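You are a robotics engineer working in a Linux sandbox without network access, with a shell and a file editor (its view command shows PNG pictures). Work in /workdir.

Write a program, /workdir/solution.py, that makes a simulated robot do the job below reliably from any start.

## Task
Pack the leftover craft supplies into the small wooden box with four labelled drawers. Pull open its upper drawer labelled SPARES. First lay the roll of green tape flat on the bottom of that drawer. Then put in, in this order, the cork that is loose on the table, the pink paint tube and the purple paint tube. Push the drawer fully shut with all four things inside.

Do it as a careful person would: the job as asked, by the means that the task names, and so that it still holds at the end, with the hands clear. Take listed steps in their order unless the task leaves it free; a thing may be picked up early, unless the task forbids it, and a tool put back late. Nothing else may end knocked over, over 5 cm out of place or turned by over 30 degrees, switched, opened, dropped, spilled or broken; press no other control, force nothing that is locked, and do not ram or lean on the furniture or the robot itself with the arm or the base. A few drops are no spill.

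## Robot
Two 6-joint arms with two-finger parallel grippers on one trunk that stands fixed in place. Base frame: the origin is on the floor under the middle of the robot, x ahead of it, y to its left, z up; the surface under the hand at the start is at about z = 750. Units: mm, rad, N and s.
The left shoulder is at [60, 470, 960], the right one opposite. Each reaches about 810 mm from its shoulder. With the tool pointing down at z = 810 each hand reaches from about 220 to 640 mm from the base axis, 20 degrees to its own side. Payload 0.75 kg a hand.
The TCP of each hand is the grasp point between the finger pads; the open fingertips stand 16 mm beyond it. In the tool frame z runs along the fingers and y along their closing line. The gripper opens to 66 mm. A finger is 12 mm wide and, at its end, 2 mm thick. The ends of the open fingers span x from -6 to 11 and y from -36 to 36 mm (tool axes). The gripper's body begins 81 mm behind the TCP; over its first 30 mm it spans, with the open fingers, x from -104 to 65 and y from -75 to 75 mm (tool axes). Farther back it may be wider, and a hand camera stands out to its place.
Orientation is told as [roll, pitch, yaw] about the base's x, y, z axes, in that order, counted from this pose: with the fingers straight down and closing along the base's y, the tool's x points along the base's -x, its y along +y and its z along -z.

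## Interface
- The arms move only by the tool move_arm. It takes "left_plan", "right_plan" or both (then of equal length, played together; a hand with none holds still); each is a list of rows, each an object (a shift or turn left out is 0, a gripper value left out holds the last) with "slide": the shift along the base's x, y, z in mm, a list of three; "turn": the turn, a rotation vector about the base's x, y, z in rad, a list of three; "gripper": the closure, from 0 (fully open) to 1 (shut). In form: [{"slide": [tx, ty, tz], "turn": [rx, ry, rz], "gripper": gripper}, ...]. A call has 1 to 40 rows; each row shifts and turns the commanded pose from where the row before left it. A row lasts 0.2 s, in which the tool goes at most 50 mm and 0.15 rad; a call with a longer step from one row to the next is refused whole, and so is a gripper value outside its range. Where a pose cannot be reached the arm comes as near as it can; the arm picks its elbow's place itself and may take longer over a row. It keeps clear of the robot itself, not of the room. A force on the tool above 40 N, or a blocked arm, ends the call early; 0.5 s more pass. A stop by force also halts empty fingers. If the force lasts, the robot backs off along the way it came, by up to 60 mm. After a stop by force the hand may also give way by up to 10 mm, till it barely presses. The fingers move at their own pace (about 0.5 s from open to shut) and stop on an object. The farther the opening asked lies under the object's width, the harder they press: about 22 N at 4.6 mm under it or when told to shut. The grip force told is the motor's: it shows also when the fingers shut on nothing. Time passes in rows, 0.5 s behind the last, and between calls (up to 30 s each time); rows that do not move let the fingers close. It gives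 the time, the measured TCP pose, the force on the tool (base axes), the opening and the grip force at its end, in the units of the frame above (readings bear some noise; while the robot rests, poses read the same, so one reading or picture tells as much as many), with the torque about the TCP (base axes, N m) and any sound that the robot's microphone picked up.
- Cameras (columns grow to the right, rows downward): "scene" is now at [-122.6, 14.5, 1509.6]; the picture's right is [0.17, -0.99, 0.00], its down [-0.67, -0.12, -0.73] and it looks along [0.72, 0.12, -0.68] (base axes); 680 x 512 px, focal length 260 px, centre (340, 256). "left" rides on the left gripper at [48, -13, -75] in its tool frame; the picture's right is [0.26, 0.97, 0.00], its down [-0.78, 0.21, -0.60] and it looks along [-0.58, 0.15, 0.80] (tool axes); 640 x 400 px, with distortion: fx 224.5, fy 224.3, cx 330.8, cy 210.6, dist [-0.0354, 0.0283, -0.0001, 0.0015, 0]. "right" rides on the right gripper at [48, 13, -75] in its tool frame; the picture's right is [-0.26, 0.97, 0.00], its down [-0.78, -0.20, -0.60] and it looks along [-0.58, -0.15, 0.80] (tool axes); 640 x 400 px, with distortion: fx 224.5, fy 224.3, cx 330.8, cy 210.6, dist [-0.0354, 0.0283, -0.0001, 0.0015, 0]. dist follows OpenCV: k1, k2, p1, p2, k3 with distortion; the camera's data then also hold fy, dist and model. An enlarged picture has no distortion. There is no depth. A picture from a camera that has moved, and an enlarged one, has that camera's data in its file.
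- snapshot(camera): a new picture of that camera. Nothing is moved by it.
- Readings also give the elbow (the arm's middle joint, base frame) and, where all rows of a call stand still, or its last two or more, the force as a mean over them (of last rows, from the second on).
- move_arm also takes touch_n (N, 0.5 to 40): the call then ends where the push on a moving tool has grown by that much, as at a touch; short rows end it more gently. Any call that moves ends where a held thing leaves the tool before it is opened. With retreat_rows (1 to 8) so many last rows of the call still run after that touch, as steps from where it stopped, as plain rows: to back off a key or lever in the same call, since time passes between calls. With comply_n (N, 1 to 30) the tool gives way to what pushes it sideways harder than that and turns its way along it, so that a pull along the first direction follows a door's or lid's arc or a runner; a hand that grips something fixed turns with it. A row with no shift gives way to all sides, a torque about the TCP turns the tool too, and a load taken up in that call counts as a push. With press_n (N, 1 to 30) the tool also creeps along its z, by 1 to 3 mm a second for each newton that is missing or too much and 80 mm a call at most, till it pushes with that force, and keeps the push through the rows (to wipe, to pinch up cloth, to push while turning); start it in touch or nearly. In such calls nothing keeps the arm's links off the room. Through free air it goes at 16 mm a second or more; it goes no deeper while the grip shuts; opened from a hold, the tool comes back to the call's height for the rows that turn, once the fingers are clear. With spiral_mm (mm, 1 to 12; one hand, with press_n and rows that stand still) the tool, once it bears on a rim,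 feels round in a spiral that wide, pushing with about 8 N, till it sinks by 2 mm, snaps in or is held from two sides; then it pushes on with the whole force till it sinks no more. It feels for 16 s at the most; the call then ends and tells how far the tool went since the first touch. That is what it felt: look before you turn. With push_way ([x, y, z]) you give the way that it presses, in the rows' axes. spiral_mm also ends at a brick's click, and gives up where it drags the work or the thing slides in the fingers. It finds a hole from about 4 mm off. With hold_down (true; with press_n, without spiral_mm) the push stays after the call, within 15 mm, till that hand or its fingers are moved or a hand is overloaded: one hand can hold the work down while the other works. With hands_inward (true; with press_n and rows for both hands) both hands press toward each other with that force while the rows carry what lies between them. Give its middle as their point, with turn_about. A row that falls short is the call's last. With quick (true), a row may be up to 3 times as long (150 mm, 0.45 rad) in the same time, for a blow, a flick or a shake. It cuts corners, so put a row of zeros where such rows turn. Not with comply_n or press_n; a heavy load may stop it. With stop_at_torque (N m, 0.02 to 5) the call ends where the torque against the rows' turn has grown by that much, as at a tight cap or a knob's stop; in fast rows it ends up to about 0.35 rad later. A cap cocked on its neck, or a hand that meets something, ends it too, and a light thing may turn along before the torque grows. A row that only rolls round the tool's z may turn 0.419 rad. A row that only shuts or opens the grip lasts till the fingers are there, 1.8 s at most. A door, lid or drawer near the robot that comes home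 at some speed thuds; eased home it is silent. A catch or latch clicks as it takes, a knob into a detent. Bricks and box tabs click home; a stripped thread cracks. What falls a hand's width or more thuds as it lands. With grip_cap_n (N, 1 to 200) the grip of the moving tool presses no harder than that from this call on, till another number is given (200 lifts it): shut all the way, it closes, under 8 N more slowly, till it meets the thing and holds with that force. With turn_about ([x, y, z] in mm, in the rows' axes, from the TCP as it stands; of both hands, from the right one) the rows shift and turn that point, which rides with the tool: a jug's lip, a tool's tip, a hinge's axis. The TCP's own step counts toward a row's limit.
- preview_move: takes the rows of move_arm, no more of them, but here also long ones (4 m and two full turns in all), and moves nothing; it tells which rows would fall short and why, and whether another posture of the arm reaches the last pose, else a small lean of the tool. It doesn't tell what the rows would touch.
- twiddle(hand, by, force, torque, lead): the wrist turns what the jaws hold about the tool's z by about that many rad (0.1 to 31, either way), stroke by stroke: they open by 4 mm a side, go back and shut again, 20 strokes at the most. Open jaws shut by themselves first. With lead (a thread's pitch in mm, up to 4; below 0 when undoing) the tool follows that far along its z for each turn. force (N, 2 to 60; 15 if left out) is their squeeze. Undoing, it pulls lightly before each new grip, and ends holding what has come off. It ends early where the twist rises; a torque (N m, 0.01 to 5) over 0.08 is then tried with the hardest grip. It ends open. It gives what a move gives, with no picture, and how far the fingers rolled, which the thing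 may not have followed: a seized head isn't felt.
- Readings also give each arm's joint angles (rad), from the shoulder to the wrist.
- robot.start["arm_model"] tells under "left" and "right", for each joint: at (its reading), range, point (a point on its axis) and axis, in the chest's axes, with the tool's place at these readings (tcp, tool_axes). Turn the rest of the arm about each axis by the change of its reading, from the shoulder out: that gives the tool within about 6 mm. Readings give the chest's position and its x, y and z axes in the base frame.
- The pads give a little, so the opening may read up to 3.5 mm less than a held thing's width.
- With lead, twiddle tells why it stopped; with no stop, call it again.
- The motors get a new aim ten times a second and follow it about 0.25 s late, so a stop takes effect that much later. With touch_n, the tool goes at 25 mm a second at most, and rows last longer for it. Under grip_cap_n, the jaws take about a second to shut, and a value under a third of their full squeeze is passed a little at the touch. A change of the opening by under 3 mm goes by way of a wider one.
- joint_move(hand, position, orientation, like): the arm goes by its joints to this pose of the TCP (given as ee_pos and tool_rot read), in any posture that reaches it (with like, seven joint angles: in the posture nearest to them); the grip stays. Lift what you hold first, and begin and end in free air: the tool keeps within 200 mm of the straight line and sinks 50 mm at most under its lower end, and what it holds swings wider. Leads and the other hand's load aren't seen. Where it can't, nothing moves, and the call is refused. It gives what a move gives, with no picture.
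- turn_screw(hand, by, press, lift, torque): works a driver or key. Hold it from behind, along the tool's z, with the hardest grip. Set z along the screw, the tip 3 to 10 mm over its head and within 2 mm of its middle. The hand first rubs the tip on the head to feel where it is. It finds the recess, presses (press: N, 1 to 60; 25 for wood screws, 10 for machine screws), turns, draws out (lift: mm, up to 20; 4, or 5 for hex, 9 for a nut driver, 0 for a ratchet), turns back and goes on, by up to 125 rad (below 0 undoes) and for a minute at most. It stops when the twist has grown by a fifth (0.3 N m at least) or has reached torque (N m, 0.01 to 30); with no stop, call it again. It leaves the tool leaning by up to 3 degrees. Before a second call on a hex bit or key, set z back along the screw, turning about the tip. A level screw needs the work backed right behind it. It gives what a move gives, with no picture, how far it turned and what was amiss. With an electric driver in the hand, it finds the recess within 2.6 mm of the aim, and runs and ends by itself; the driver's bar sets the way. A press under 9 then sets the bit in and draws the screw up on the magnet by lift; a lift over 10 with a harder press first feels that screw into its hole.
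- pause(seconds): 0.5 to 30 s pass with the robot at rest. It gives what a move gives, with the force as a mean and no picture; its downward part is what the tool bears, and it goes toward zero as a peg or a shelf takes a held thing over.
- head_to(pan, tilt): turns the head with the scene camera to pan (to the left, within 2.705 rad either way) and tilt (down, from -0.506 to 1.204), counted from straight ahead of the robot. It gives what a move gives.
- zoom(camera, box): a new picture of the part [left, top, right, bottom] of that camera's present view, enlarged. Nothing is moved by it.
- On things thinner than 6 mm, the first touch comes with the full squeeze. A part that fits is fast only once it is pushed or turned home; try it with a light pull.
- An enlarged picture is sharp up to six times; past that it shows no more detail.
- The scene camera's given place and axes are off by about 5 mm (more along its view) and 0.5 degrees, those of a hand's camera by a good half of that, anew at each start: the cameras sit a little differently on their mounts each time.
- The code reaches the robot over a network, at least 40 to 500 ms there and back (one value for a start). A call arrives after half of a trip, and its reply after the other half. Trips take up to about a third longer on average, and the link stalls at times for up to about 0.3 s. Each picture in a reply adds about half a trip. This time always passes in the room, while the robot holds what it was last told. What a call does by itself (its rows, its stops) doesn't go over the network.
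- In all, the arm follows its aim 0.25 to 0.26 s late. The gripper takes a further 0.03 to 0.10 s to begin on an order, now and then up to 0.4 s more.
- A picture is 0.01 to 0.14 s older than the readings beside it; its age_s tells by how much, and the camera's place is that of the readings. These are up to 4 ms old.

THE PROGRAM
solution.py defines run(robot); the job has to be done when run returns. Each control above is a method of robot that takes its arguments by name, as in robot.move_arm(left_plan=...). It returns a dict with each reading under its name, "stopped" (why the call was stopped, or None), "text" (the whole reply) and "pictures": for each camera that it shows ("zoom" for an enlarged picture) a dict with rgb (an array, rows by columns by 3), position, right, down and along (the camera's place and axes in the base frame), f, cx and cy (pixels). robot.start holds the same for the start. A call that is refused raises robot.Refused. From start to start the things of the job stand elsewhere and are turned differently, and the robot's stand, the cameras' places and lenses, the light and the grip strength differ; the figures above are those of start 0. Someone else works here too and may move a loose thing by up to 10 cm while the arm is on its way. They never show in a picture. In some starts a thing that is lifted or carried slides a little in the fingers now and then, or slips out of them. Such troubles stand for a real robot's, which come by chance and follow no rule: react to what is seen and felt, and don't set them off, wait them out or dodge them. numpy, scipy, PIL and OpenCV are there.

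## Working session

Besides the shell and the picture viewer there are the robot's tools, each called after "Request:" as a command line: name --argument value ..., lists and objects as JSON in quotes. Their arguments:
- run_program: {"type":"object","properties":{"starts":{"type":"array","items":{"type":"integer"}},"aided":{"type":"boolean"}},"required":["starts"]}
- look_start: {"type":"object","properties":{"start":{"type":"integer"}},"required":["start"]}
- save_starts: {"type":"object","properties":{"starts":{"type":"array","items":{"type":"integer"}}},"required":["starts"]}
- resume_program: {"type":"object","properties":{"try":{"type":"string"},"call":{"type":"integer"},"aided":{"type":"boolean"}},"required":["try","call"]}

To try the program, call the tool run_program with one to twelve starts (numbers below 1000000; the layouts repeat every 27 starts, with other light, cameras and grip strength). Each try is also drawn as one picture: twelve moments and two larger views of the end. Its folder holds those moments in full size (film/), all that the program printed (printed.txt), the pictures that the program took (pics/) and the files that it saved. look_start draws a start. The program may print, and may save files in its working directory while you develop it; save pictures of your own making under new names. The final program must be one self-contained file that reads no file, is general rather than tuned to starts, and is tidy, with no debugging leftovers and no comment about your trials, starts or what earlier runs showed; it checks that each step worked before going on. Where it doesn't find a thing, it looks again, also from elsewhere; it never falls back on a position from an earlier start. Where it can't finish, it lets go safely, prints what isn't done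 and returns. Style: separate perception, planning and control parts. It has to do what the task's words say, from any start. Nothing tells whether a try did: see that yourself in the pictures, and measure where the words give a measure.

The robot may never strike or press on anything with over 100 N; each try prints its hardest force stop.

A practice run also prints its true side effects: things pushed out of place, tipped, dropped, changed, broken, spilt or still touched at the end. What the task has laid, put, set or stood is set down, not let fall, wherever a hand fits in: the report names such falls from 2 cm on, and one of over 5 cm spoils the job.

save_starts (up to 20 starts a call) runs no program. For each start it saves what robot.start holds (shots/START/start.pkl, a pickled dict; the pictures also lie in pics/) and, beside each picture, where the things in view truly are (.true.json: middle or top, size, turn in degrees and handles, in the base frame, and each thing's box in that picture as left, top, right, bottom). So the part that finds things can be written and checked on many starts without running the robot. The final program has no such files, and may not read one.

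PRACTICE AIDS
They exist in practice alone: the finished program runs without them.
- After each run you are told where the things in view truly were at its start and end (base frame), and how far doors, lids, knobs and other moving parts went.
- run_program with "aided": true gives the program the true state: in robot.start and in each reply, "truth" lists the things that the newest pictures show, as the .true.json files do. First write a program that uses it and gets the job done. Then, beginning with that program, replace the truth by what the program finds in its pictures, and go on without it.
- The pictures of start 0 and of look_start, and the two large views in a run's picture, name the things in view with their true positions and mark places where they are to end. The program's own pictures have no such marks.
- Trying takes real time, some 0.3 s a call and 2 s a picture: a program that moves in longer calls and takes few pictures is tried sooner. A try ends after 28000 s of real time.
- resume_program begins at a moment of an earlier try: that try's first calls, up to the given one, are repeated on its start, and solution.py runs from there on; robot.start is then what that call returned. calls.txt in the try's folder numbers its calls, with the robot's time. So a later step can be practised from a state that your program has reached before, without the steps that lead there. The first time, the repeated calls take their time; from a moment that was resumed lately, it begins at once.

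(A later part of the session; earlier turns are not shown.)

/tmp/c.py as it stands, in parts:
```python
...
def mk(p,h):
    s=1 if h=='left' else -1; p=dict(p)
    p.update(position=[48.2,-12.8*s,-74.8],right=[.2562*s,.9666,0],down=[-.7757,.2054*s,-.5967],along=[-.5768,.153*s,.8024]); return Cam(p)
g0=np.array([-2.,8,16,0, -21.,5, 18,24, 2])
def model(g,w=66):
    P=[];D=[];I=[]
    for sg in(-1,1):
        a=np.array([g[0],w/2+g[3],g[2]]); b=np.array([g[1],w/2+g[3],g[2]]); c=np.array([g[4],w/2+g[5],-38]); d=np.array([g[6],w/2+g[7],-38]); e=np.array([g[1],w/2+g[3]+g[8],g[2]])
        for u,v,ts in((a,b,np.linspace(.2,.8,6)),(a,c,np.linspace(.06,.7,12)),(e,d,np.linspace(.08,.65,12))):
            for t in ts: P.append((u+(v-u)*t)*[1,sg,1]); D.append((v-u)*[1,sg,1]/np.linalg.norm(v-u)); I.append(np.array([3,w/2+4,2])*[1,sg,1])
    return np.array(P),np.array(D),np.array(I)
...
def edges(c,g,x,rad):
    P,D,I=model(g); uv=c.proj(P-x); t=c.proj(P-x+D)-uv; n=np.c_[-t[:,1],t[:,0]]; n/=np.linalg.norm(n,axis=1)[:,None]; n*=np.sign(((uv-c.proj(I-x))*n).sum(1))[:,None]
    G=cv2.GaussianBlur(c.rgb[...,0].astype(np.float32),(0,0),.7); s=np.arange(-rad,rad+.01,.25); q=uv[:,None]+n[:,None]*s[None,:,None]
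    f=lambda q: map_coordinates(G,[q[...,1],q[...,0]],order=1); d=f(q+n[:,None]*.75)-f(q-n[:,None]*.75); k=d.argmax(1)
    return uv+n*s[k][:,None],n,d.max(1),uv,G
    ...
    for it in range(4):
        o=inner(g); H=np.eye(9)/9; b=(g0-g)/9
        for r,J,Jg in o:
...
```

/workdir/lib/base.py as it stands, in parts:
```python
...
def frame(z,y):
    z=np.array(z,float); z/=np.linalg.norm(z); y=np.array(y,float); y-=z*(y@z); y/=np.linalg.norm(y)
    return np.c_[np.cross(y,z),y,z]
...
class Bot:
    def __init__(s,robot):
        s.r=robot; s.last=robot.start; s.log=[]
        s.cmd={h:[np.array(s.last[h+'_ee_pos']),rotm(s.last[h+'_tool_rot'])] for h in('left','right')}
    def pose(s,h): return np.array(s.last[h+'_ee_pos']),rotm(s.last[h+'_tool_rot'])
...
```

```bash
cd /workdir; sed -i 's/g0=np.array(\[-2.,8,16,0, -21.,5, 18,24, 2\])/g0=np.array([-1.2,8.3,16,0, -21.,5, 18,24, 2])/; s/H=np.eye(9)\/9; b=(g0-g)\/9/W=np.ones(9)\/9; W[3]=1e4; H=np.diag(W); b=(g0-g)*W/' /tmp/c.py; python3 /tmp/c.py | sed -n 3,4p
mkdir -p src; cat > src/a_geometry.py <<'E'
"""Packs tape, a cork and two paint tubes into the SPARES drawer of a small wooden chest.

Lengths are in mm, angles in rad, and poses are 4 x 4 matrices. The world frame is where the
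chest is first seen: its origin lies on the table under the middle of the chest's front, x points
into the chest, y to the left and z up.
"""
import copy
import itertools
from collections import namedtuple

import cv2
import numpy as np
from scipy import ndimage
from scipy.optimize import least_squares, minimize
from scipy.spatial.transform import Rotation

# =================================================================================================
# Geometry
# =================================================================================================

X, Y, Z = np.eye(3)
TOOL_DOWN = np.diag([-1.0, 1.0, -1.0])
HANDS = ("left", "right")
deg = np.radians
norm = np.linalg.norm


def unit(v):
    return v / np.maximum(norm(v, axis=-1, keepdims=True), 1e-9)


def turn(rotvec):
    return Rotation.from_rotvec(rotvec).as_matrix()


def rotvec(rot):
    return Rotation.from_matrix(rot).as_rotvec()


def pose(at=(0, 0, 0), rot=np.eye(3)):
    at, rot = np.asarray(at, float), np.asarray(rot, float)
    out = np.zeros(np.broadcast_shapes(at.shape[:-1], rot.shape[:-2]) + (4, 4))
    out[..., :3, :3], out[..., :3, 3], out[..., 3, 3] = rot, at, 1
    return out


def inv(frame):
    return np.linalg.inv(frame)


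def apply(frame, points):
    """Points (n x 3, or one) of one frame or of a stack of frames, told in the parent frame."""
    points = np.asarray(points, float)
    origin = frame[..., :3, 3] if points.ndim == 1 else frame[..., None, :3, 3]
    return points @ np.swapaxes(frame[..., :3, :3], -1, -2) + origin


def twist(six):
    return pose(six[:3], turn(six[3:]))


def untwist(frame):
    return np.concatenate([frame[..., :3, 3], rotvec(frame[..., :3, :3])], -1)


def flat_pose(x, y, z, yaw):
    return pose((x, y, z), turn(Z * yaw))


def shifted(frame, by):
    return pose(by) @ frame


def angle_between(a, b):
    return norm(rotvec(b[..., :3, :3] @ np.swapaxes(a[..., :3, :3], -1, -2)), axis=-1)


def interpolate(a, b, step, swing):
    """Poses from just after a up to b, at most step (mm) and swing (rad) apart."""
    shift, spin = b[:3, 3] - a[:3, 3], rotvec(b[:3, :3] @ a[:3, :3].T)
    count = int(max(1, np.ceil(norm(shift) / step), np.ceil(norm(spin) / swing)))
    share = np.arange(1, count + 1)[:, None] / count
    return pose(a[:3, 3] + share * shift, turn(share * spin) @ a[:3, :3])


def tool_rotation(heading, lean, roll):
    """Fingers rolled about the vertical, then leaned so that they point toward the heading."""
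    heading, lean, roll = np.broadcast_arrays(heading, lean, roll)
    hinge = np.stack([np.sin(heading), -np.cos(heading), 0 * heading], -1)
    return turn(hinge * lean[..., None]) @ turn(roll[..., None] * Z) @ TOOL_DOWN


def grid(*axes):
    return np.array(list(itertools.product(*axes)), float)


def box_corners(low, high):
    return grid(*zip(low, high))


def circle(radius, height, count=24, radius_y=None):
    angle = np.arange(count) * 2 * np.pi / count
    radius_y = radius if radius_y is None else radius_y
    return np.stack([radius * np.cos(angle), radius_y * np.sin(angle), 0 * angle + height], -1)


class Kinematics:
    """A six-joint arm: waist, shoulder, elbow, forearm roll, wrist pitch and tool roll."""

    ELBOW_OFFSET = np.arctan2(60, 300)

    def __init__(self, model, chest_position):
        points = np.array(model["point"])
        self.shoulder = points[1] + chest_position
        self.upper = norm(points[3] - points[1])
        self.fore = norm(points[5] - points[3])
        self.hand = norm(np.array(model["tcp"]) - points[5])
        self.limits = np.array(model["range"])[[0, 1, 3, 4, 5, 6]]

    @staticmethod
    def _about(axis, angle):
        return turn(np.asarray(angle)[..., None] * axis)

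    def links(self, q):
        """Elbow and wrist positions and the tool pose."""
        waist = self._about(Z, q[..., 0])
        upper = waist @ self._about(Y, q[..., 1] + self.ELBOW_OFFSET)
        fore = waist @ self._about(Y, q[..., 1] + q[..., 2])
        elbow = self.shoulder + upper[..., 2] * self.upper
        wrist = elbow + fore[..., 2] * self.fore
        rot = (fore @ self._about(Z, q[..., 3]) @ self._about(Y, q[..., 4])
               @ self._about(Z, q[..., 5]))
        return elbow, wrist, pose(wrist + rot[..., 2] * self.hand, rot)

    def forward(self, q):
        return self.links(q)[2]

    def inverse(self, tool):
        """Joint angles with the elbow up; a pose out of reach gives a straight elbow."""
        wrist = tool[..., :3, 3] - tool[..., :3, 2] * self.hand - self.shoulder
        span, a, b = norm(wrist, axis=-1), self.upper, self.fore
        waist = np.arctan2(wrist[..., 1], wrist[..., 0])
        slope = np.arctan2(np.hypot(wrist[..., 0], wrist[..., 1]), wrist[..., 2])
        rise = np.arccos(np.clip((a * a + span ** 2 - b * b) / (2 * a * span), -1, 1))
        bend = np.arccos(np.clip((span ** 2 - a * a - b * b) / (2 * a * b), -1, 1))
        fore = self._about(Z, waist) @ self._about(Y, slope - rise + bend)
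        m = np.swapaxes(fore, -1, -2) @ tool[..., :3, :3]
        return np.stack([waist, slope - rise - self.ELBOW_OFFSET, bend + self.ELBOW_OFFSET,
                         np.arctan2(m[..., 1, 2], m[..., 0, 2]),
                         np.arccos(np.clip(m[..., 2, 2], -1, 1)),
                         np.arctan2(m[..., 2, 1], -m[..., 2, 0])], -1)

    def gravity_load(self, q):
        """Rough torques (N m) that the links' weight puts on the shoulder and the elbow."""
        elbow, wrist, tool = self.links(q)
        outward = np.array([np.cos(q[0]), np.sin(q[0]), 0])
        forearm = 0.74 * 0.63 * (wrist - elbow) + 0.72 * (0.62 * wrist + 0.38 * tool[:3, 3] - elbow)
        upper = 1.98 * (elbow - self.shoulder)
        return 9.81e-3 * (upper + forearm) @ outward, 9.81e-3 * forearm @ outward

E
cat > src/c_vision.py <<'E'

# =================================================================================================
# Perception: pictures and edge fitting
# =================================================================================================

class View:
    """A picture with its lens and the camera's pose."""

    def __init__(self, picture):
        axes = np.column_stack([picture["right"], picture["down"], picture["along"]])
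        self.frame = pose(picture["position"], Rotation.from_matrix(axes).as_matrix())
        self.rgb = np.ascontiguousarray(picture["rgb"])
        self.focal = np.array([picture["f"], picture.get("fy", picture["f"])])
        self.centre = np.array([picture["cx"], picture["cy"]])
        self.dist = np.array(picture["dist"], float) if "dist" in picture else np.zeros(5)
        self.size = np.array(self.rgb.shape[1::-1])
        self.hidden = np.zeros(self.rgb.shape[:2], np.uint8)
        luma = self.rgb @ np.array([0.35, 0.5, 0.15], np.float32)
        self.light = np.log(cv2.GaussianBlur(luma, (0, 0), 0.7) + 15)

    def placed(self, frame):
        other = copy.copy(self)
        other.frame = frame
        return other

    def project(self, points):
        """Pixels of points; those beside or behind the camera land far outside the picture."""
        local = (np.asarray(points, float) - self.frame[:3, 3]) @ self.frame[:3, :3]
        depth = np.maximum(local[..., 2], 0.4 * norm(local[..., :2], axis=-1) + 1e-6)
        x, y = local[..., 0] / depth, local[..., 1] / depth
        k1, k2, p1, p2, k3 = self.dist
        r2 = x * x + y * y
        gain = 1 + r2 * (k1 + r2 * (k2 + r2 * k3))
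        bent = np.stack([x * gain + 2 * p1 * x * y + p2 * (r2 + 2 * x * x),
                         y * gain + p1 * (r2 + 2 * y * y) + 2 * p2 * x * y], -1)
        return self.centre + self.focal * bent

    def on_level(self, pixel, height):
        """Where the ray through a pixel meets the level plane at that height."""
        flat = ((np.asarray(pixel, float) - self.centre) / self.focal).reshape(1, 1, 2)
        ray = self.frame[:3, :3] @ np.append(cv2.undistortPoints(flat, np.eye(3), self.dist), 1)
        return self.frame[:3, 3] + ray * (height - self.frame[2, 3]) / ray[2]

    def shows(self, pixels, border=4):
        inside = np.all((pixels >= border) & (pixels < self.size - border), axis=-1)
        return inside & (sample(self.hidden, pixels, order=0) == 0)

    def hide(self, solids, margin=4):
        """Marks the pixels covered by convex solids as telling nothing."""
        cover = np.zeros_like(self.hidden)
        for corners in solids:
            cv2.fillConvexPoly(cover, cv2.convexHull(self.project(corners).astype(np.int32)), 1)
        kernel = np.ones((2 * margin + 1,) * 2, np.uint8)
        self.hidden = self.hidden | cv2.dilate(cover, kernel)

    def rectify(self, image, origin, across, down, shape):
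        """The image as it lies on a plane, and where on that plane it is known."""
        rows, columns = np.indices(shape)[..., None]
        pixels = self.project(origin + columns * across + rows * down).astype(np.float32)
        return cv2.remap(image, pixels, None, cv2.INTER_LINEAR), self.shows(pixels, 1)


def sample(image, pixels, order=1):
    return ndimage.map_coordinates(image, [pixels[..., 1], pixels[..., 0]], order=order,
                                   mode="nearest")


class Outline(namedtuple("Outline", "points along brighter")):
    """Points on edges, each with the edge's direction and the way to its brighter side."""

    @classmethod
    def line(cls, start, end, brighter, spacing=4.0):
        start, end = np.array(start, float), np.array(end, float)
        count = max(2, int(norm(end - start) / spacing))
        points = start + (np.arange(count)[:, None] + 0.5) / count * (end - start)
        return cls(points, np.tile(unit(end - start), (count, 1)), np.tile(brighter, (count, 1)))

    @classmethod
    def join(cls, outlines):
        return cls(*map(np.concatenate, zip(*outlines)))

    def moved(self, frame):
        rot = frame[:3, :3].T
        return Outline(apply(frame, self.points), self.along @ rot, self.brighter @ rot)

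    def seen_by(self, view):
        """Pixels of the points, and unit normals there that point to the brighter side."""
        pixels = view.project(self.points)
        normals = unit((view.project(self.points + self.along) - pixels)[:, ::-1] * [1, -1])
        side = np.sum(normals * (view.project(self.points + self.brighter) - pixels), axis=1)
        return pixels, normals * np.sign(side)[:, None]


def contrast(view, pixels, normals, reach=1.0):
    return (sample(view.light, pixels + normals * reach)
            - sample(view.light, pixels - normals * reach))


def best_shift(view, outline, shifts, reach):
    """The shift of an outline that suits the picture best, and its mean contrast there."""
    normals = outline.seen_by(view)[1]
    pixels = view.project(outline.points + shifts[:, None])
    steps = np.clip(contrast(view, pixels, normals, reach), -0.4, 0.4) * view.shows(pixels)
    scores = steps.mean(axis=1)
    return shifts[scores.argmax()], scores.max()


Fit = namedtuple("Fit", "frame covariance matched share")


def fit_camera(view, outline, spread, radii):
    """Moves a camera, within a spread (mm, rad) of its pose, until the outline lies on edges."""
    spread = np.repeat(spread, 3)
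    change = np.zeros(6)
    for radius in radii:
        placed = view.placed(view.frame @ twist(change))
        pixels, normals = outline.seen_by(placed)
        offsets = np.arange(-radius, radius + 0.1, 0.25)
        profile = contrast(view, pixels[:, None] + normals[:, None] * offsets[:, None],
                           normals[:, None], 0.75)
        peak = profile.argmax(axis=1)
        visible = view.shows(pixels)
        found = visible & (profile.max(axis=1) > 0.06) & (peak > 0) & (peak < len(offsets) - 1)
        if found.sum() < 25:
            return None
        targets = (pixels + normals * offsets[peak][:, None])[found]

        def misfit(change):
            seen = view.placed(view.frame @ twist(change)).project(outline.points[found])
            return np.sum((seen - targets) * normals[found], axis=1) / 0.5

        solved = least_squares(lambda c: np.append(misfit(c), c / spread), change,
                               loss="soft_l1", x_scale=spread)
        change = solved.x
    matched = int(np.sum(np.abs(misfit(change)) < 2.5))
    return Fit(view.frame @ twist(change), 4 * np.linalg.inv(solved.jac.T @ solved.jac), matched,
               matched / visible.sum())


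# =================================================================================================
# Perception: the fingers and the chest
# =================================================================================================

def finger_outline(opening):
    lines = []
    for side in (np.array([1, 1, 1]), np.array([1, -1, 1])):
        def at(x, y, z):
            return np.array([x, opening / 2 + y, z]) * side
        lines += [Outline.line(at(0.2, 0, 16), at(6.9, 0, 16), Z, 1.1),
                  Outline.line(at(-2.2, 0.3, 13), at(-14.6, 3.7, -22), -X, 3),
                  Outline.line(at(9.1, 4.4, 12), at(15.4, 16.8, -19), X, 3)]
    return Outline.join(lines)


def find_mount(view, opening):
    """Where a hand camera truly sits in the tool frame, from how it sees the fingers."""
    outline = finger_outline(opening)
    steps = np.arange(-9, 9.1, 1.5)
    shift, _ = best_shift(view, outline, grid(steps, steps, steps), 2.5)
    fit = fit_camera(view.placed(shifted(view.frame, -shift)), outline, (4, deg(0.2)), (4, 2, 2))
    return fit.frame if fit and fit.share > 0.6 else None


def panel_outline(centre, half_size, sense):
    """The border of a rectangle on the chest's front; with sense 1 it is brighter inside."""
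    (y, z), (wide, high) = centre, half_size
    lines = []
    for s in (-1, 1):
        lines += [Outline.line((0, y + s * wide, z - high + 2), (0, y + s * wide, z + high - 2),
                               -s * sense * Y, min(6, high / 3)),
                  Outline.line((0, y - wide + 2, z + s * high), (0, y + wide - 2, z + s * high),
                               -s * sense * Z, 6)]
    return Outline.join(lines)


def drawer_outline(cell):
    return Outline.join([panel_outline(cell, FRONT_HALF, 1),
                         panel_outline(cell + LABEL_SHIFT, LABEL_HALF, 1)])


def chest_outline(without=None):
    cells = [cell for cell in CELLS if without is None or not np.allclose(cell, without)]
    return Outline.join([drawer_outline(cell) for cell in cells]
                        + [panel_outline(cell, CELL_HALF, -1) for cell in cells])


def front_pattern():
    """A sketch of the chest's front at 1 px a mm: dark gaps, light labels and dark knobs."""
    z, y = np.mgrid[CHEST_HEIGHT:0:-1, CHEST_HALF_WIDTH:-CHEST_HALF_WIDTH:-1]
    pattern = np.zeros(y.shape, np.float32)
    for cell in CELLS:
        for centre, half, tone in ((cell, CELL_HALF, -1), (cell, FRONT_HALF, 0),
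                                   (cell + LABEL_SHIFT, LABEL_HALF, 0.35)):
            pattern[(abs(y - centre[0]) < half[0]) & (abs(z - centre[1]) < half[1])] = tone
    return band_pass(pattern, np.ones(pattern.shape, bool))


def band_pass(image, known):
    weight = known.astype(np.float32)

    def blur(sigma):
        return (cv2.GaussianBlur(image * weight, (0, 0), sigma)
                / (cv2.GaussianBlur(weight, (0, 0), sigma) + 1e-3))

    return (blur(1.8) - blur(7)) * weight


def match_front(view, chest, reach_y, reach_z):
    """How far off a supposed pose, in the plane of its front, the chest shows; and how clearly."""
    corner = apply(chest, (0, CHEST_HALF_WIDTH + reach_y, CHEST_HEIGHT + reach_z))
    shape = (CHEST_HEIGHT + 2 * reach_z, 2 * (CHEST_HALF_WIDTH + reach_y))
    flat = band_pass(*view.rectify(view.light, corner, -chest[:3, 1], -Z, shape))
    scores = cv2.matchTemplate(flat, front_pattern(), cv2.TM_CCORR_NORMED)
    row, column = np.unravel_index(scores.argmax(), scores.shape)
    return chest[:3, 1] * (reach_y - column) + Z * (reach_z - row), scores.max()


def search_chest(view, level, depths, side, reach):
    """The rough pose of the chest on a table at that level, or None."""
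    best, best_score = None, 0.25
    for x, yaw in grid(depths, deg([0, -12, 12, -24, 24])):
        guess = flat_pose(x, side, level, yaw)
        shift, score = match_front(view, guess, reach, 30)
        if score > best_score:
            middle = guess[:3, 3] + shift + Z * CHEST_HEIGHT / 2
            foot = view.on_level(view.project(middle), level + CHEST_HEIGHT / 2)
            best, best_score = flat_pose(foot[0], foot[1], level, yaw), score
    return best


def lettering(ink):
    """The inked part of a picture, stretched to a standard size."""
    rows, columns = np.nonzero(ink > 0.5 * ink.max())
    word = ink[rows.min():rows.max() + 1, columns.min():columns.max() + 1].astype(np.float32)
    word = cv2.GaussianBlur(cv2.resize(word, (120, 24), interpolation=cv2.INTER_AREA), (0, 0), 1.5)
    return (word - word.mean()) / (word.std() + 1e-6)


def label_likeness(view, cell, word):
    """How much the label of a drawer looks like a word (up to 1)."""
    half = LABEL_HALF - 1.7
    corner = np.append(0, cell + LABEL_SHIFT + half)
    shape = (int(8 * half[1]), int(8 * half[0]))
    label, _ = view.rectify(view.light, corner, -Y / 4, -Z / 4, shape)
    printed = np.zeros((90, 60 * len(word)), np.uint8)
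    cv2.putText(printed, word, (10, 65), cv2.FONT_HERSHEY_SIMPLEX, 2, 255, 7)
    ink = np.maximum(np.percentile(label, 85) - label, 0) + 1e-6
    return float(np.mean(lettering(ink) * lettering(printed)))

E
cat > src/b_models.py <<'E'

# =================================================================================================
# Shapes of the chest, the supplies and the gripper
# =================================================================================================

TABLE_LEVEL = 750.0
CHEST_HALF_WIDTH, CHEST_DEPTH, CHEST_HEIGHT = 105, 140, 170
CELLS = grid((51, -51), (126, 44))
CELL_HALF, FRONT_HALF = np.array([48.0, 38.0]), np.array([45.0, 35.5])
LABEL_SHIFT, LABEL_HALF = np.array([0, 18.5]), np.array([23.1, 7.2])
KNOB_OUT, KNOB_DROP, KNOB_RADIUS = 16.0, 9.5, 9.0

E
cat > lib/dev.py <<'E'
import glob,sys,pickle,json
_src=''.join(open(f).read() for f in sorted(glob.glob('/workdir/src/*.py')))
open('/tmp/joined.py','w').write(_src)
exec(compile(_src,'/tmp/joined.py','exec'))
np.set_printoptions(precision=2,suppress=True,linewidth=220)
def load(f):
    p=json.load(open(f+'.json')); p={k:(np.array(v) if isinstance(v,list) else v) for k,v in p.items()}
    p['rgb']=cv2.imread(f+'.png')[:,:,::-1].copy(); return p
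def wr(f,im): cv2.imwrite(f,np.ascontiguousarray(im[:,:,::-1]))
def tile(ims,nc):
    H=max(i.shape[0] for i in ims); W=max(i.shape[1] for i in ims); b=[]
    for i in ims:
        c=np.zeros((H,W,3),np.uint8); c[:i.shape[0],:i.shape[1]]=i if i.ndim==3 else i[...,None]; b.append(c)
    while len(b)%nc: b.append(b[0]*0)
    return np.vstack([np.hstack(b[k:k+nc]) for k in range(0,len(b),nc)])
def gridim(im,res,step,a0=0,b0=0,sa=1,sb=1):
    im=im.copy(); o=im.copy()
    for k in range(0,int(im.shape[1]/res)+1,step):
        cv2.line(o,(int(k*res),0),(int(k*res),im.shape[0]),(0,255,255),1); cv2.putText(im,str(a0+sa*k),(int(k*res)+1,12),0,.38,(255,255,255),1)
    for k in range(0,int(im.shape[0]/res)+1,step):
        cv2.line(o,(0,int(k*res)),(im.shape[1],int(k*res)),(0,255,255),1); cv2.putText(im,str(b0+sb*k),(1,int(k*res)-2),0,.38,(255,255,255),1)
    return cv2.addWeighted(im,.75,o,.25,0)
def reading(rd,h): return pose(rd[h+'_ee_pos'],Rotation.from_euler('xyz',rd[h+'_tool_rot']).as_matrix()@TOOL_DOWN)
E
cat > /tmp/a.py <<'E'
exec(open('lib/dev.py').read())
import time
for run,C in(('006_start0',[530,100]),('006_start7',[530,50]),('006_start13',[530,50])):
  L=pickle.load(open(f'runs/{run}/log.pkl','rb'))
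  t=time.time(); v=View(L[0][2]); g=search_chest(v,750,np.arange(380,760,45),0,400); print(untwist(g),time.time()-t)
  v=View(L[1][2]); g=search_chest(v,750,[g[0,3]],g[1,3],30);  print(untwist(g))
  f=fit_camera(v.placed(inv(g)@v.frame),chest_outline(),(30,.05),(5,3,2,2)); ch=v.frame@inv(f.frame); print(untwist(ch)*[1,1,1,57,57,57],f.matched,f.share,np.sqrt(np.diag(f.covariance))*[1,1,1,57,57,57])
  w=v.placed(f.frame); print([[round(label_likeness(w,c,k),2) for k in('SPARES','TUBES')] for c in CELLS])
  acc=[]
  for tag,cn,p,rd,cmd,_ in L:
    if tag!='cal': continue
    v=View(p); v=v.placed(pose([-C[0],-C[1],-750])@v.frame)
    dark=cv2.morphologyEx(((v.rgb[...,0]<60)|((v.rgb[...,0].astype(int)-v.rgb[...,2])<.3*v.rgb[...,0])&(v.rgb[...,0]<130)).astype(np.uint8),cv2.MORPH_OPEN,np.ones((7,7),np.uint8)); v.hidden=cv2.dilate(dark,np.ones((9,9),np.uint8))
    sh,sc=match_front(v,pose(),35,35); f=fit_camera(v.placed(shifted(v.frame,-sh)),chest_outline(),(15,.08),(4,3,2,2))
    if f is None: print('fail'); continue
    if run=='006_start0': print(cn,sh,round(sc,2),f.matched,round(f.share,2),np.sqrt(np.diag(f.covariance))*[1,1,1,57,57,57])
    w=v.placed(f.frame); im,ok=w.rectify(w.rgb,np.array([0,115,180.]),-Y/5,-Z/5,(950,1150)); d=norm(f.frame[:3,3]-[0,0,85]); acc.append((im*ok[...,None]/d**3,ok/d**3))
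  im=sum(a for a,b in acc)/(sum(b for a,b in acc)[...,None]+1e-12)
wr('view/a.png',gridim((255*(im/255)**.7).astype(np.uint8),5,10,115,180,-1,-1))
E
time python3 /tmp/a.py
```

```text
[ -1.11   8.41  15.81  -0.   -20.38   5.26  19.57  25.26   2.96] [0.38 0.39 0.39 0.01 0.45 0.12 0.41 0.53 0.33] 0.11099877143018465
[ 0.12  0.15  0.27 -0.02  0.02  0.  ] [-0.08  0.81 -0.03 -0.01 -0.02 -0.  ] [2.63 2.06 3.12 0.08 0.1  0.14]
[533.64  98.68 750.     0.     0.     0.  ] 1.8481254577636719
[531.68  97.41 750.     0.     0.     0.  ]
[530.79  96.59 751.56  -0.27  -0.4   -0.18] 466 0.9246031746031746 [2.16 1.64 1.23 0.1  0.13 0.05]
[[0.16, -0.01], [0.12, 0.34], [0.55, -0.0], [0.14, 0.19]]
left [  0. -11.   0.] 0.44 363 0.95 [1.79 1.58 0.98 0.3  0.28 0.2 ]
left [  0. -11.   1.] 0.42 277 0.99 [2.82 2.33 1.35 0.48 0.48 0.31]
left [ 0. -8.  1.] 0.51 367 0.96 [1.65 1.29 0.42 0.3  0.34 0.2 ]
left [-0. -7. -2.] 0.48 425 0.94 [1.06 1.24 0.5  0.27 0.22 0.08]
left [-0. -4. -2.] 0.46 409 0.99 [0.55 0.82 0.37 0.22 0.14 0.07]
left [-0. -2. -1.] 0.44 389 0.94 [0.35 0.51 0.28 0.17 0.1  0.06]
left [-0. -1. -2.] 0.41 338 0.87 [0.36 0.49 0.29 0.17 0.12 0.07]
left [ 0. -5.  2.] 0.44 295 0.88 [0.78 0.8  0.26 0.23 0.22 0.12]
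left [ 0. -3.  4.] 0.39 287 0.78 [0.91 0.85 0.54 0.24 0.25 0.11]
left [ 0. -1.  4.] 0.44 319 0.81 [0.53 0.43 0.35 0.14 0.14 0.1 ]
left [ 0. -2.  3.] 0.39 326 0.87 [0.49 0.45 0.41 0.15 0.16 0.07]
left [-0. -6. -1.] 0.47 402 0.98 [0.97 0.82 0.24 0.21 0.26 0.08]
left [-0. -7. -2.] 0.46 412 0.93 [1.15 1.34 0.44 0.29 0.25 0.08]
left [  0. -11.   0.] 0.46 341 0.96 [1.87 1.69 1.05 0.33 0.3  0.21]
right [ 0. -6.  7.] 0.48 401 0.97 [1.13 1.33 1.07 0.24 0.2  0.14]
right [ 0. -1.  5.] 0.47 299 0.99 [2.33 2.2  1.32 0.41 0.42 0.26]
right [0. 2. 3.] 0.51 351 0.94 [1.58 1.18 0.54 0.26 0.34 0.2 ]
right [0. 6. 6.] 0.52 384 0.96 [1.16 1.25 0.53 0.28 0.25 0.09]
right [ 0. 10.  5.] 0.33 306 0.9 [0.57 0.65 0.35 0.17 0.15 0.08]
right [ 0. 10.  4.] 0.41 344 0.88 [0.36 0.46 0.31 0.16 0.11 0.06]
right [ 0. 14.  3.] 0.34 232 0.83 [1.24 0.84 0.42 0.32 0.41 0.17]
right [ 0.  6. -1.] 0.45 301 0.83 [0.68 0.63 0.32 0.19 0.2  0.11]
right [ 0.  1. -2.] 0.57 427 0.9 [0.66 0.68 0.41 0.18 0.16 0.08]
right [ 0.  1. -3.] 0.52 403 0.84 [0.54 0.44 0.46 0.14 0.14 0.08]
right [ 0.  5. -3.] 0.48 376 0.89 [0.46 0.4  0.39 0.14 0.14 0.07]
right [ 0. 12.  3.] 0.37 379 0.95 [0.69 0.7  0.35 0.18 0.18 0.07]
right [0. 6. 6.] 0.52 381 0.95 [1.2  1.29 0.54 0.29 0.26 0.09]
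right [ 0. -6.  6.] 0.49 345 0.97 [1.38 1.58 1.27 0.29 0.25 0.16]
[543.89  53.12 750.     0.     0.     0.  ] 1.5578675270080566
[544.89  52.19 750.     0.     0.     0.  ]
[545.76  51.98 749.79  -0.05  -0.8    0.46] 475 0.9424603174603174 [2.03 1.56 0.93 0.09 0.12 0.05]
[[0.16, -0.02], [0.04, 0.25], [0.59, -0.01], [0.17, 0.18]]
[544.94  50.04 750.     0.     0.     0.  ] 1.5926787853240967
[545.94  49.11 750.     0.     0.     0.  ]
[541.97  48.66 755.53  -0.    -0.9    0.12] 469 0.9305555555555556 [1.89 1.46 0.82 0.09 0.11 0.05]
[[0.11, 0.76], [0.1, 0.36], [0.59, 0.06], [0.18, 0.16]]
real	0m21.539s
user	0m20.205s
sys	0m1.788s
```

View /workdir/view/a.png

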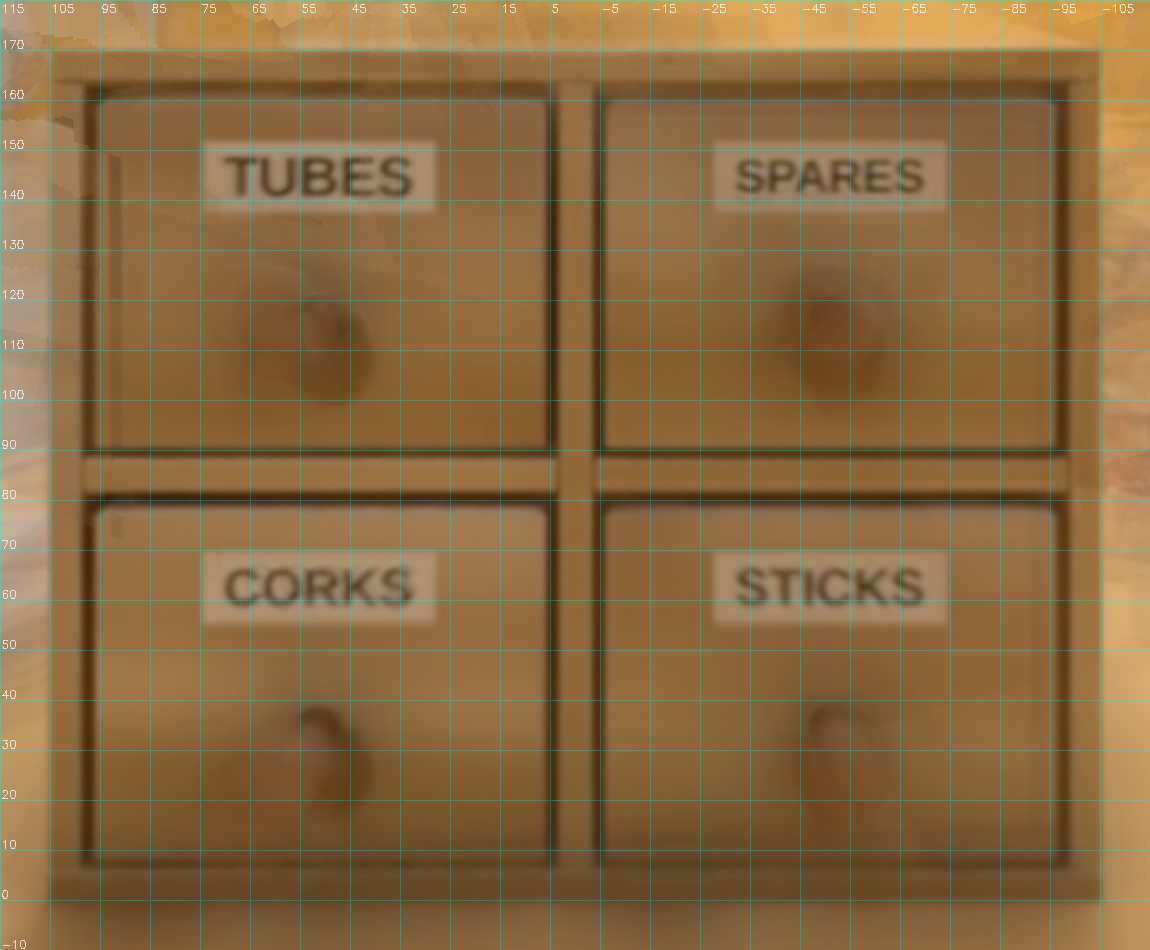

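```bash
cd /workdir; ls; wc -l src/* lib/*; cat src/a_geometry.py
```

```text
lib
pics
runs
shots
solution.py
src
start0
view
  160 src/a_geometry.py
   12 src/b_models.py
  249 src/c_vision.py
   33 lib/base.py
   35 lib/cam.py
   23 lib/dev.py
   26 lib/kin.py
   10 lib/mont.py
   73 lib/reg.py
  621 total
"""Packs tape, a cork and two paint tubes into the SPARES drawer of a small wooden chest.

Lengths are in mm, angles in rad, and poses are 4 x 4 matrices. The world frame is where the
chest is first seen: its origin lies on the table under the middle of the chest's front, x points
into the chest, y to the left and z up.
"""
import copy
import itertools
from collections import namedtuple

import cv2
import numpy as np
from scipy import ndimage
from scipy.optimize import least_squares, minimize
from scipy.spatial.transform import Rotation

# =================================================================================================
# Geometry
# =================================================================================================

X, Y, Z = np.eye(3)
TOOL_DOWN = np.diag([-1.0, 1.0, -1.0])
HANDS = ("left", "right")
deg = np.radians
norm = np.linalg.norm


def unit(v):
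    return v / np.maximum(norm(v, axis=-1, keepdims=True), 1e-9)


def turn(rotvec):
    return Rotation.from_rotvec(rotvec).as_matrix()


def rotvec(rot):
    return Rotation.from_matrix(rot).as_rotvec()


def pose(at=(0, 0, 0), rot=np.eye(3)):
    at, rot = np.asarray(at, float), np.asarray(rot, float)
    out = np.zeros(np.broadcast_shapes(at.shape[:-1], rot.shape[:-2]) + (4, 4))
    out[..., :3, :3], out[..., :3, 3], out[..., 3, 3] = rot, at, 1
    return out


def inv(frame):
    return np.linalg.inv(frame)


def apply(frame, points):
    """Points (n x 3, or one) of one frame or of a stack of frames, told in the parent frame."""
    points = np.asarray(points, float)
    origin = frame[..., :3, 3] if points.ndim == 1 else frame[..., None, :3, 3]
    return points @ np.swapaxes(frame[..., :3, :3], -1, -2) + origin


def twist(six):
    return pose(six[:3], turn(six[3:]))


def untwist(frame):
    return np.concatenate([frame[..., :3, 3], rotvec(frame[..., :3, :3])], -1)


def flat_pose(x, y, z, yaw):
    return pose((x, y, z), turn(Z * yaw))


def shifted(frame, by):
    return pose(by) @ frame


def angle_between(a, b):
    return norm(rotvec(b[..., :3, :3] @ np.swapaxes(a[..., :3, :3], -1, -2)), axis=-1)


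def interpolate(a, b, step, swing):
    """Poses from just after a up to b, at most step (mm) and swing (rad) apart."""
    shift, spin = b[:3, 3] - a[:3, 3], rotvec(b[:3, :3] @ a[:3, :3].T)
    count = int(max(1, np.ceil(norm(shift) / step), np.ceil(norm(spin) / swing)))
    share = np.arange(1, count + 1)[:, None] / count
    return pose(a[:3, 3] + share * shift, turn(share * spin) @ a[:3, :3])


def tool_rotation(heading, lean, roll):
    """Fingers rolled about the vertical, then leaned so that they point toward the heading."""
    heading, lean, roll = np.broadcast_arrays(heading, lean, roll)
    hinge = np.stack([np.sin(heading), -np.cos(heading), 0 * heading], -1)
    return turn(hinge * lean[..., None]) @ turn(roll[..., None] * Z) @ TOOL_DOWN


def grid(*axes):
    return np.array(list(itertools.product(*axes)), float)


def box_corners(low, high):
    return grid(*zip(low, high))


def circle(radius, height, count=24, radius_y=None):
    angle = np.arange(count) * 2 * np.pi / count
    radius_y = radius if radius_y is None else radius_y
    return np.stack([radius * np.cos(angle), radius_y * np.sin(angle), 0 * angle + height], -1)


class Kinematics:
    """A six-joint arm: waist, shoulder, elbow, forearm roll, wrist pitch and tool roll."""

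    ELBOW_OFFSET = np.arctan2(60, 300)

    def __init__(self, model, chest_position):
        points = np.array(model["point"])
        self.shoulder = points[1] + chest_position
        self.upper = norm(points[3] - points[1])
        self.fore = norm(points[5] - points[3])
        self.hand = norm(np.array(model["tcp"]) - points[5])
        self.limits = np.array(model["range"])[[0, 1, 3, 4, 5, 6]]

    @staticmethod
    def _about(axis, angle):
        return turn(np.asarray(angle)[..., None] * axis)

    def links(self, q):
        """Elbow and wrist positions and the tool pose."""
        waist = self._about(Z, q[..., 0])
        upper = waist @ self._about(Y, q[..., 1] + self.ELBOW_OFFSET)
        fore = waist @ self._about(Y, q[..., 1] + q[..., 2])
        elbow = self.shoulder + upper[..., 2] * self.upper
        wrist = elbow + fore[..., 2] * self.fore
        rot = (fore @ self._about(Z, q[..., 3]) @ self._about(Y, q[..., 4])
               @ self._about(Z, q[..., 5]))
        return elbow, wrist, pose(wrist + rot[..., 2] * self.hand, rot)

    def forward(self, q):
        return self.links(q)[2]

    def inverse(self, tool):
        """Joint angles with the elbow up; a pose out of reach gives a straight elbow."""
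        wrist = tool[..., :3, 3] - tool[..., :3, 2] * self.hand - self.shoulder
        span, a, b = norm(wrist, axis=-1), self.upper, self.fore
        waist = np.arctan2(wrist[..., 1], wrist[..., 0])
        slope = np.arctan2(np.hypot(wrist[..., 0], wrist[..., 1]), wrist[..., 2])
        rise = np.arccos(np.clip((a * a + span ** 2 - b * b) / (2 * a * span), -1, 1))
        bend = np.arccos(np.clip((span ** 2 - a * a - b * b) / (2 * a * b), -1, 1))
        fore = self._about(Z, waist) @ self._about(Y, slope - rise + bend)
        m = np.swapaxes(fore, -1, -2) @ tool[..., :3, :3]
        return np.stack([waist, slope - rise - self.ELBOW_OFFSET, bend + self.ELBOW_OFFSET,
                         np.arctan2(m[..., 1, 2], m[..., 0, 2]),
                         np.arccos(np.clip(m[..., 2, 2], -1, 1)),
                         np.arctan2(m[..., 2, 1], -m[..., 2, 0])], -1)

    def gravity_load(self, q):
        """Rough torques (N m) that the links' weight puts on the shoulder and the elbow."""
        elbow, wrist, tool = self.links(q)
        outward = np.array([np.cos(q[0]), np.sin(q[0]), 0])
        forearm = 0.74 * 0.63 * (wrist - elbow) + 0.72 * (0.62 * wrist + 0.38 * tool[:3, 3] - elbow)
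        upper = 1.98 * (elbow - self.shoulder)
        return 9.81e-3 * (upper + forearm) @ outward, 9.81e-3 * forearm @ outward
```

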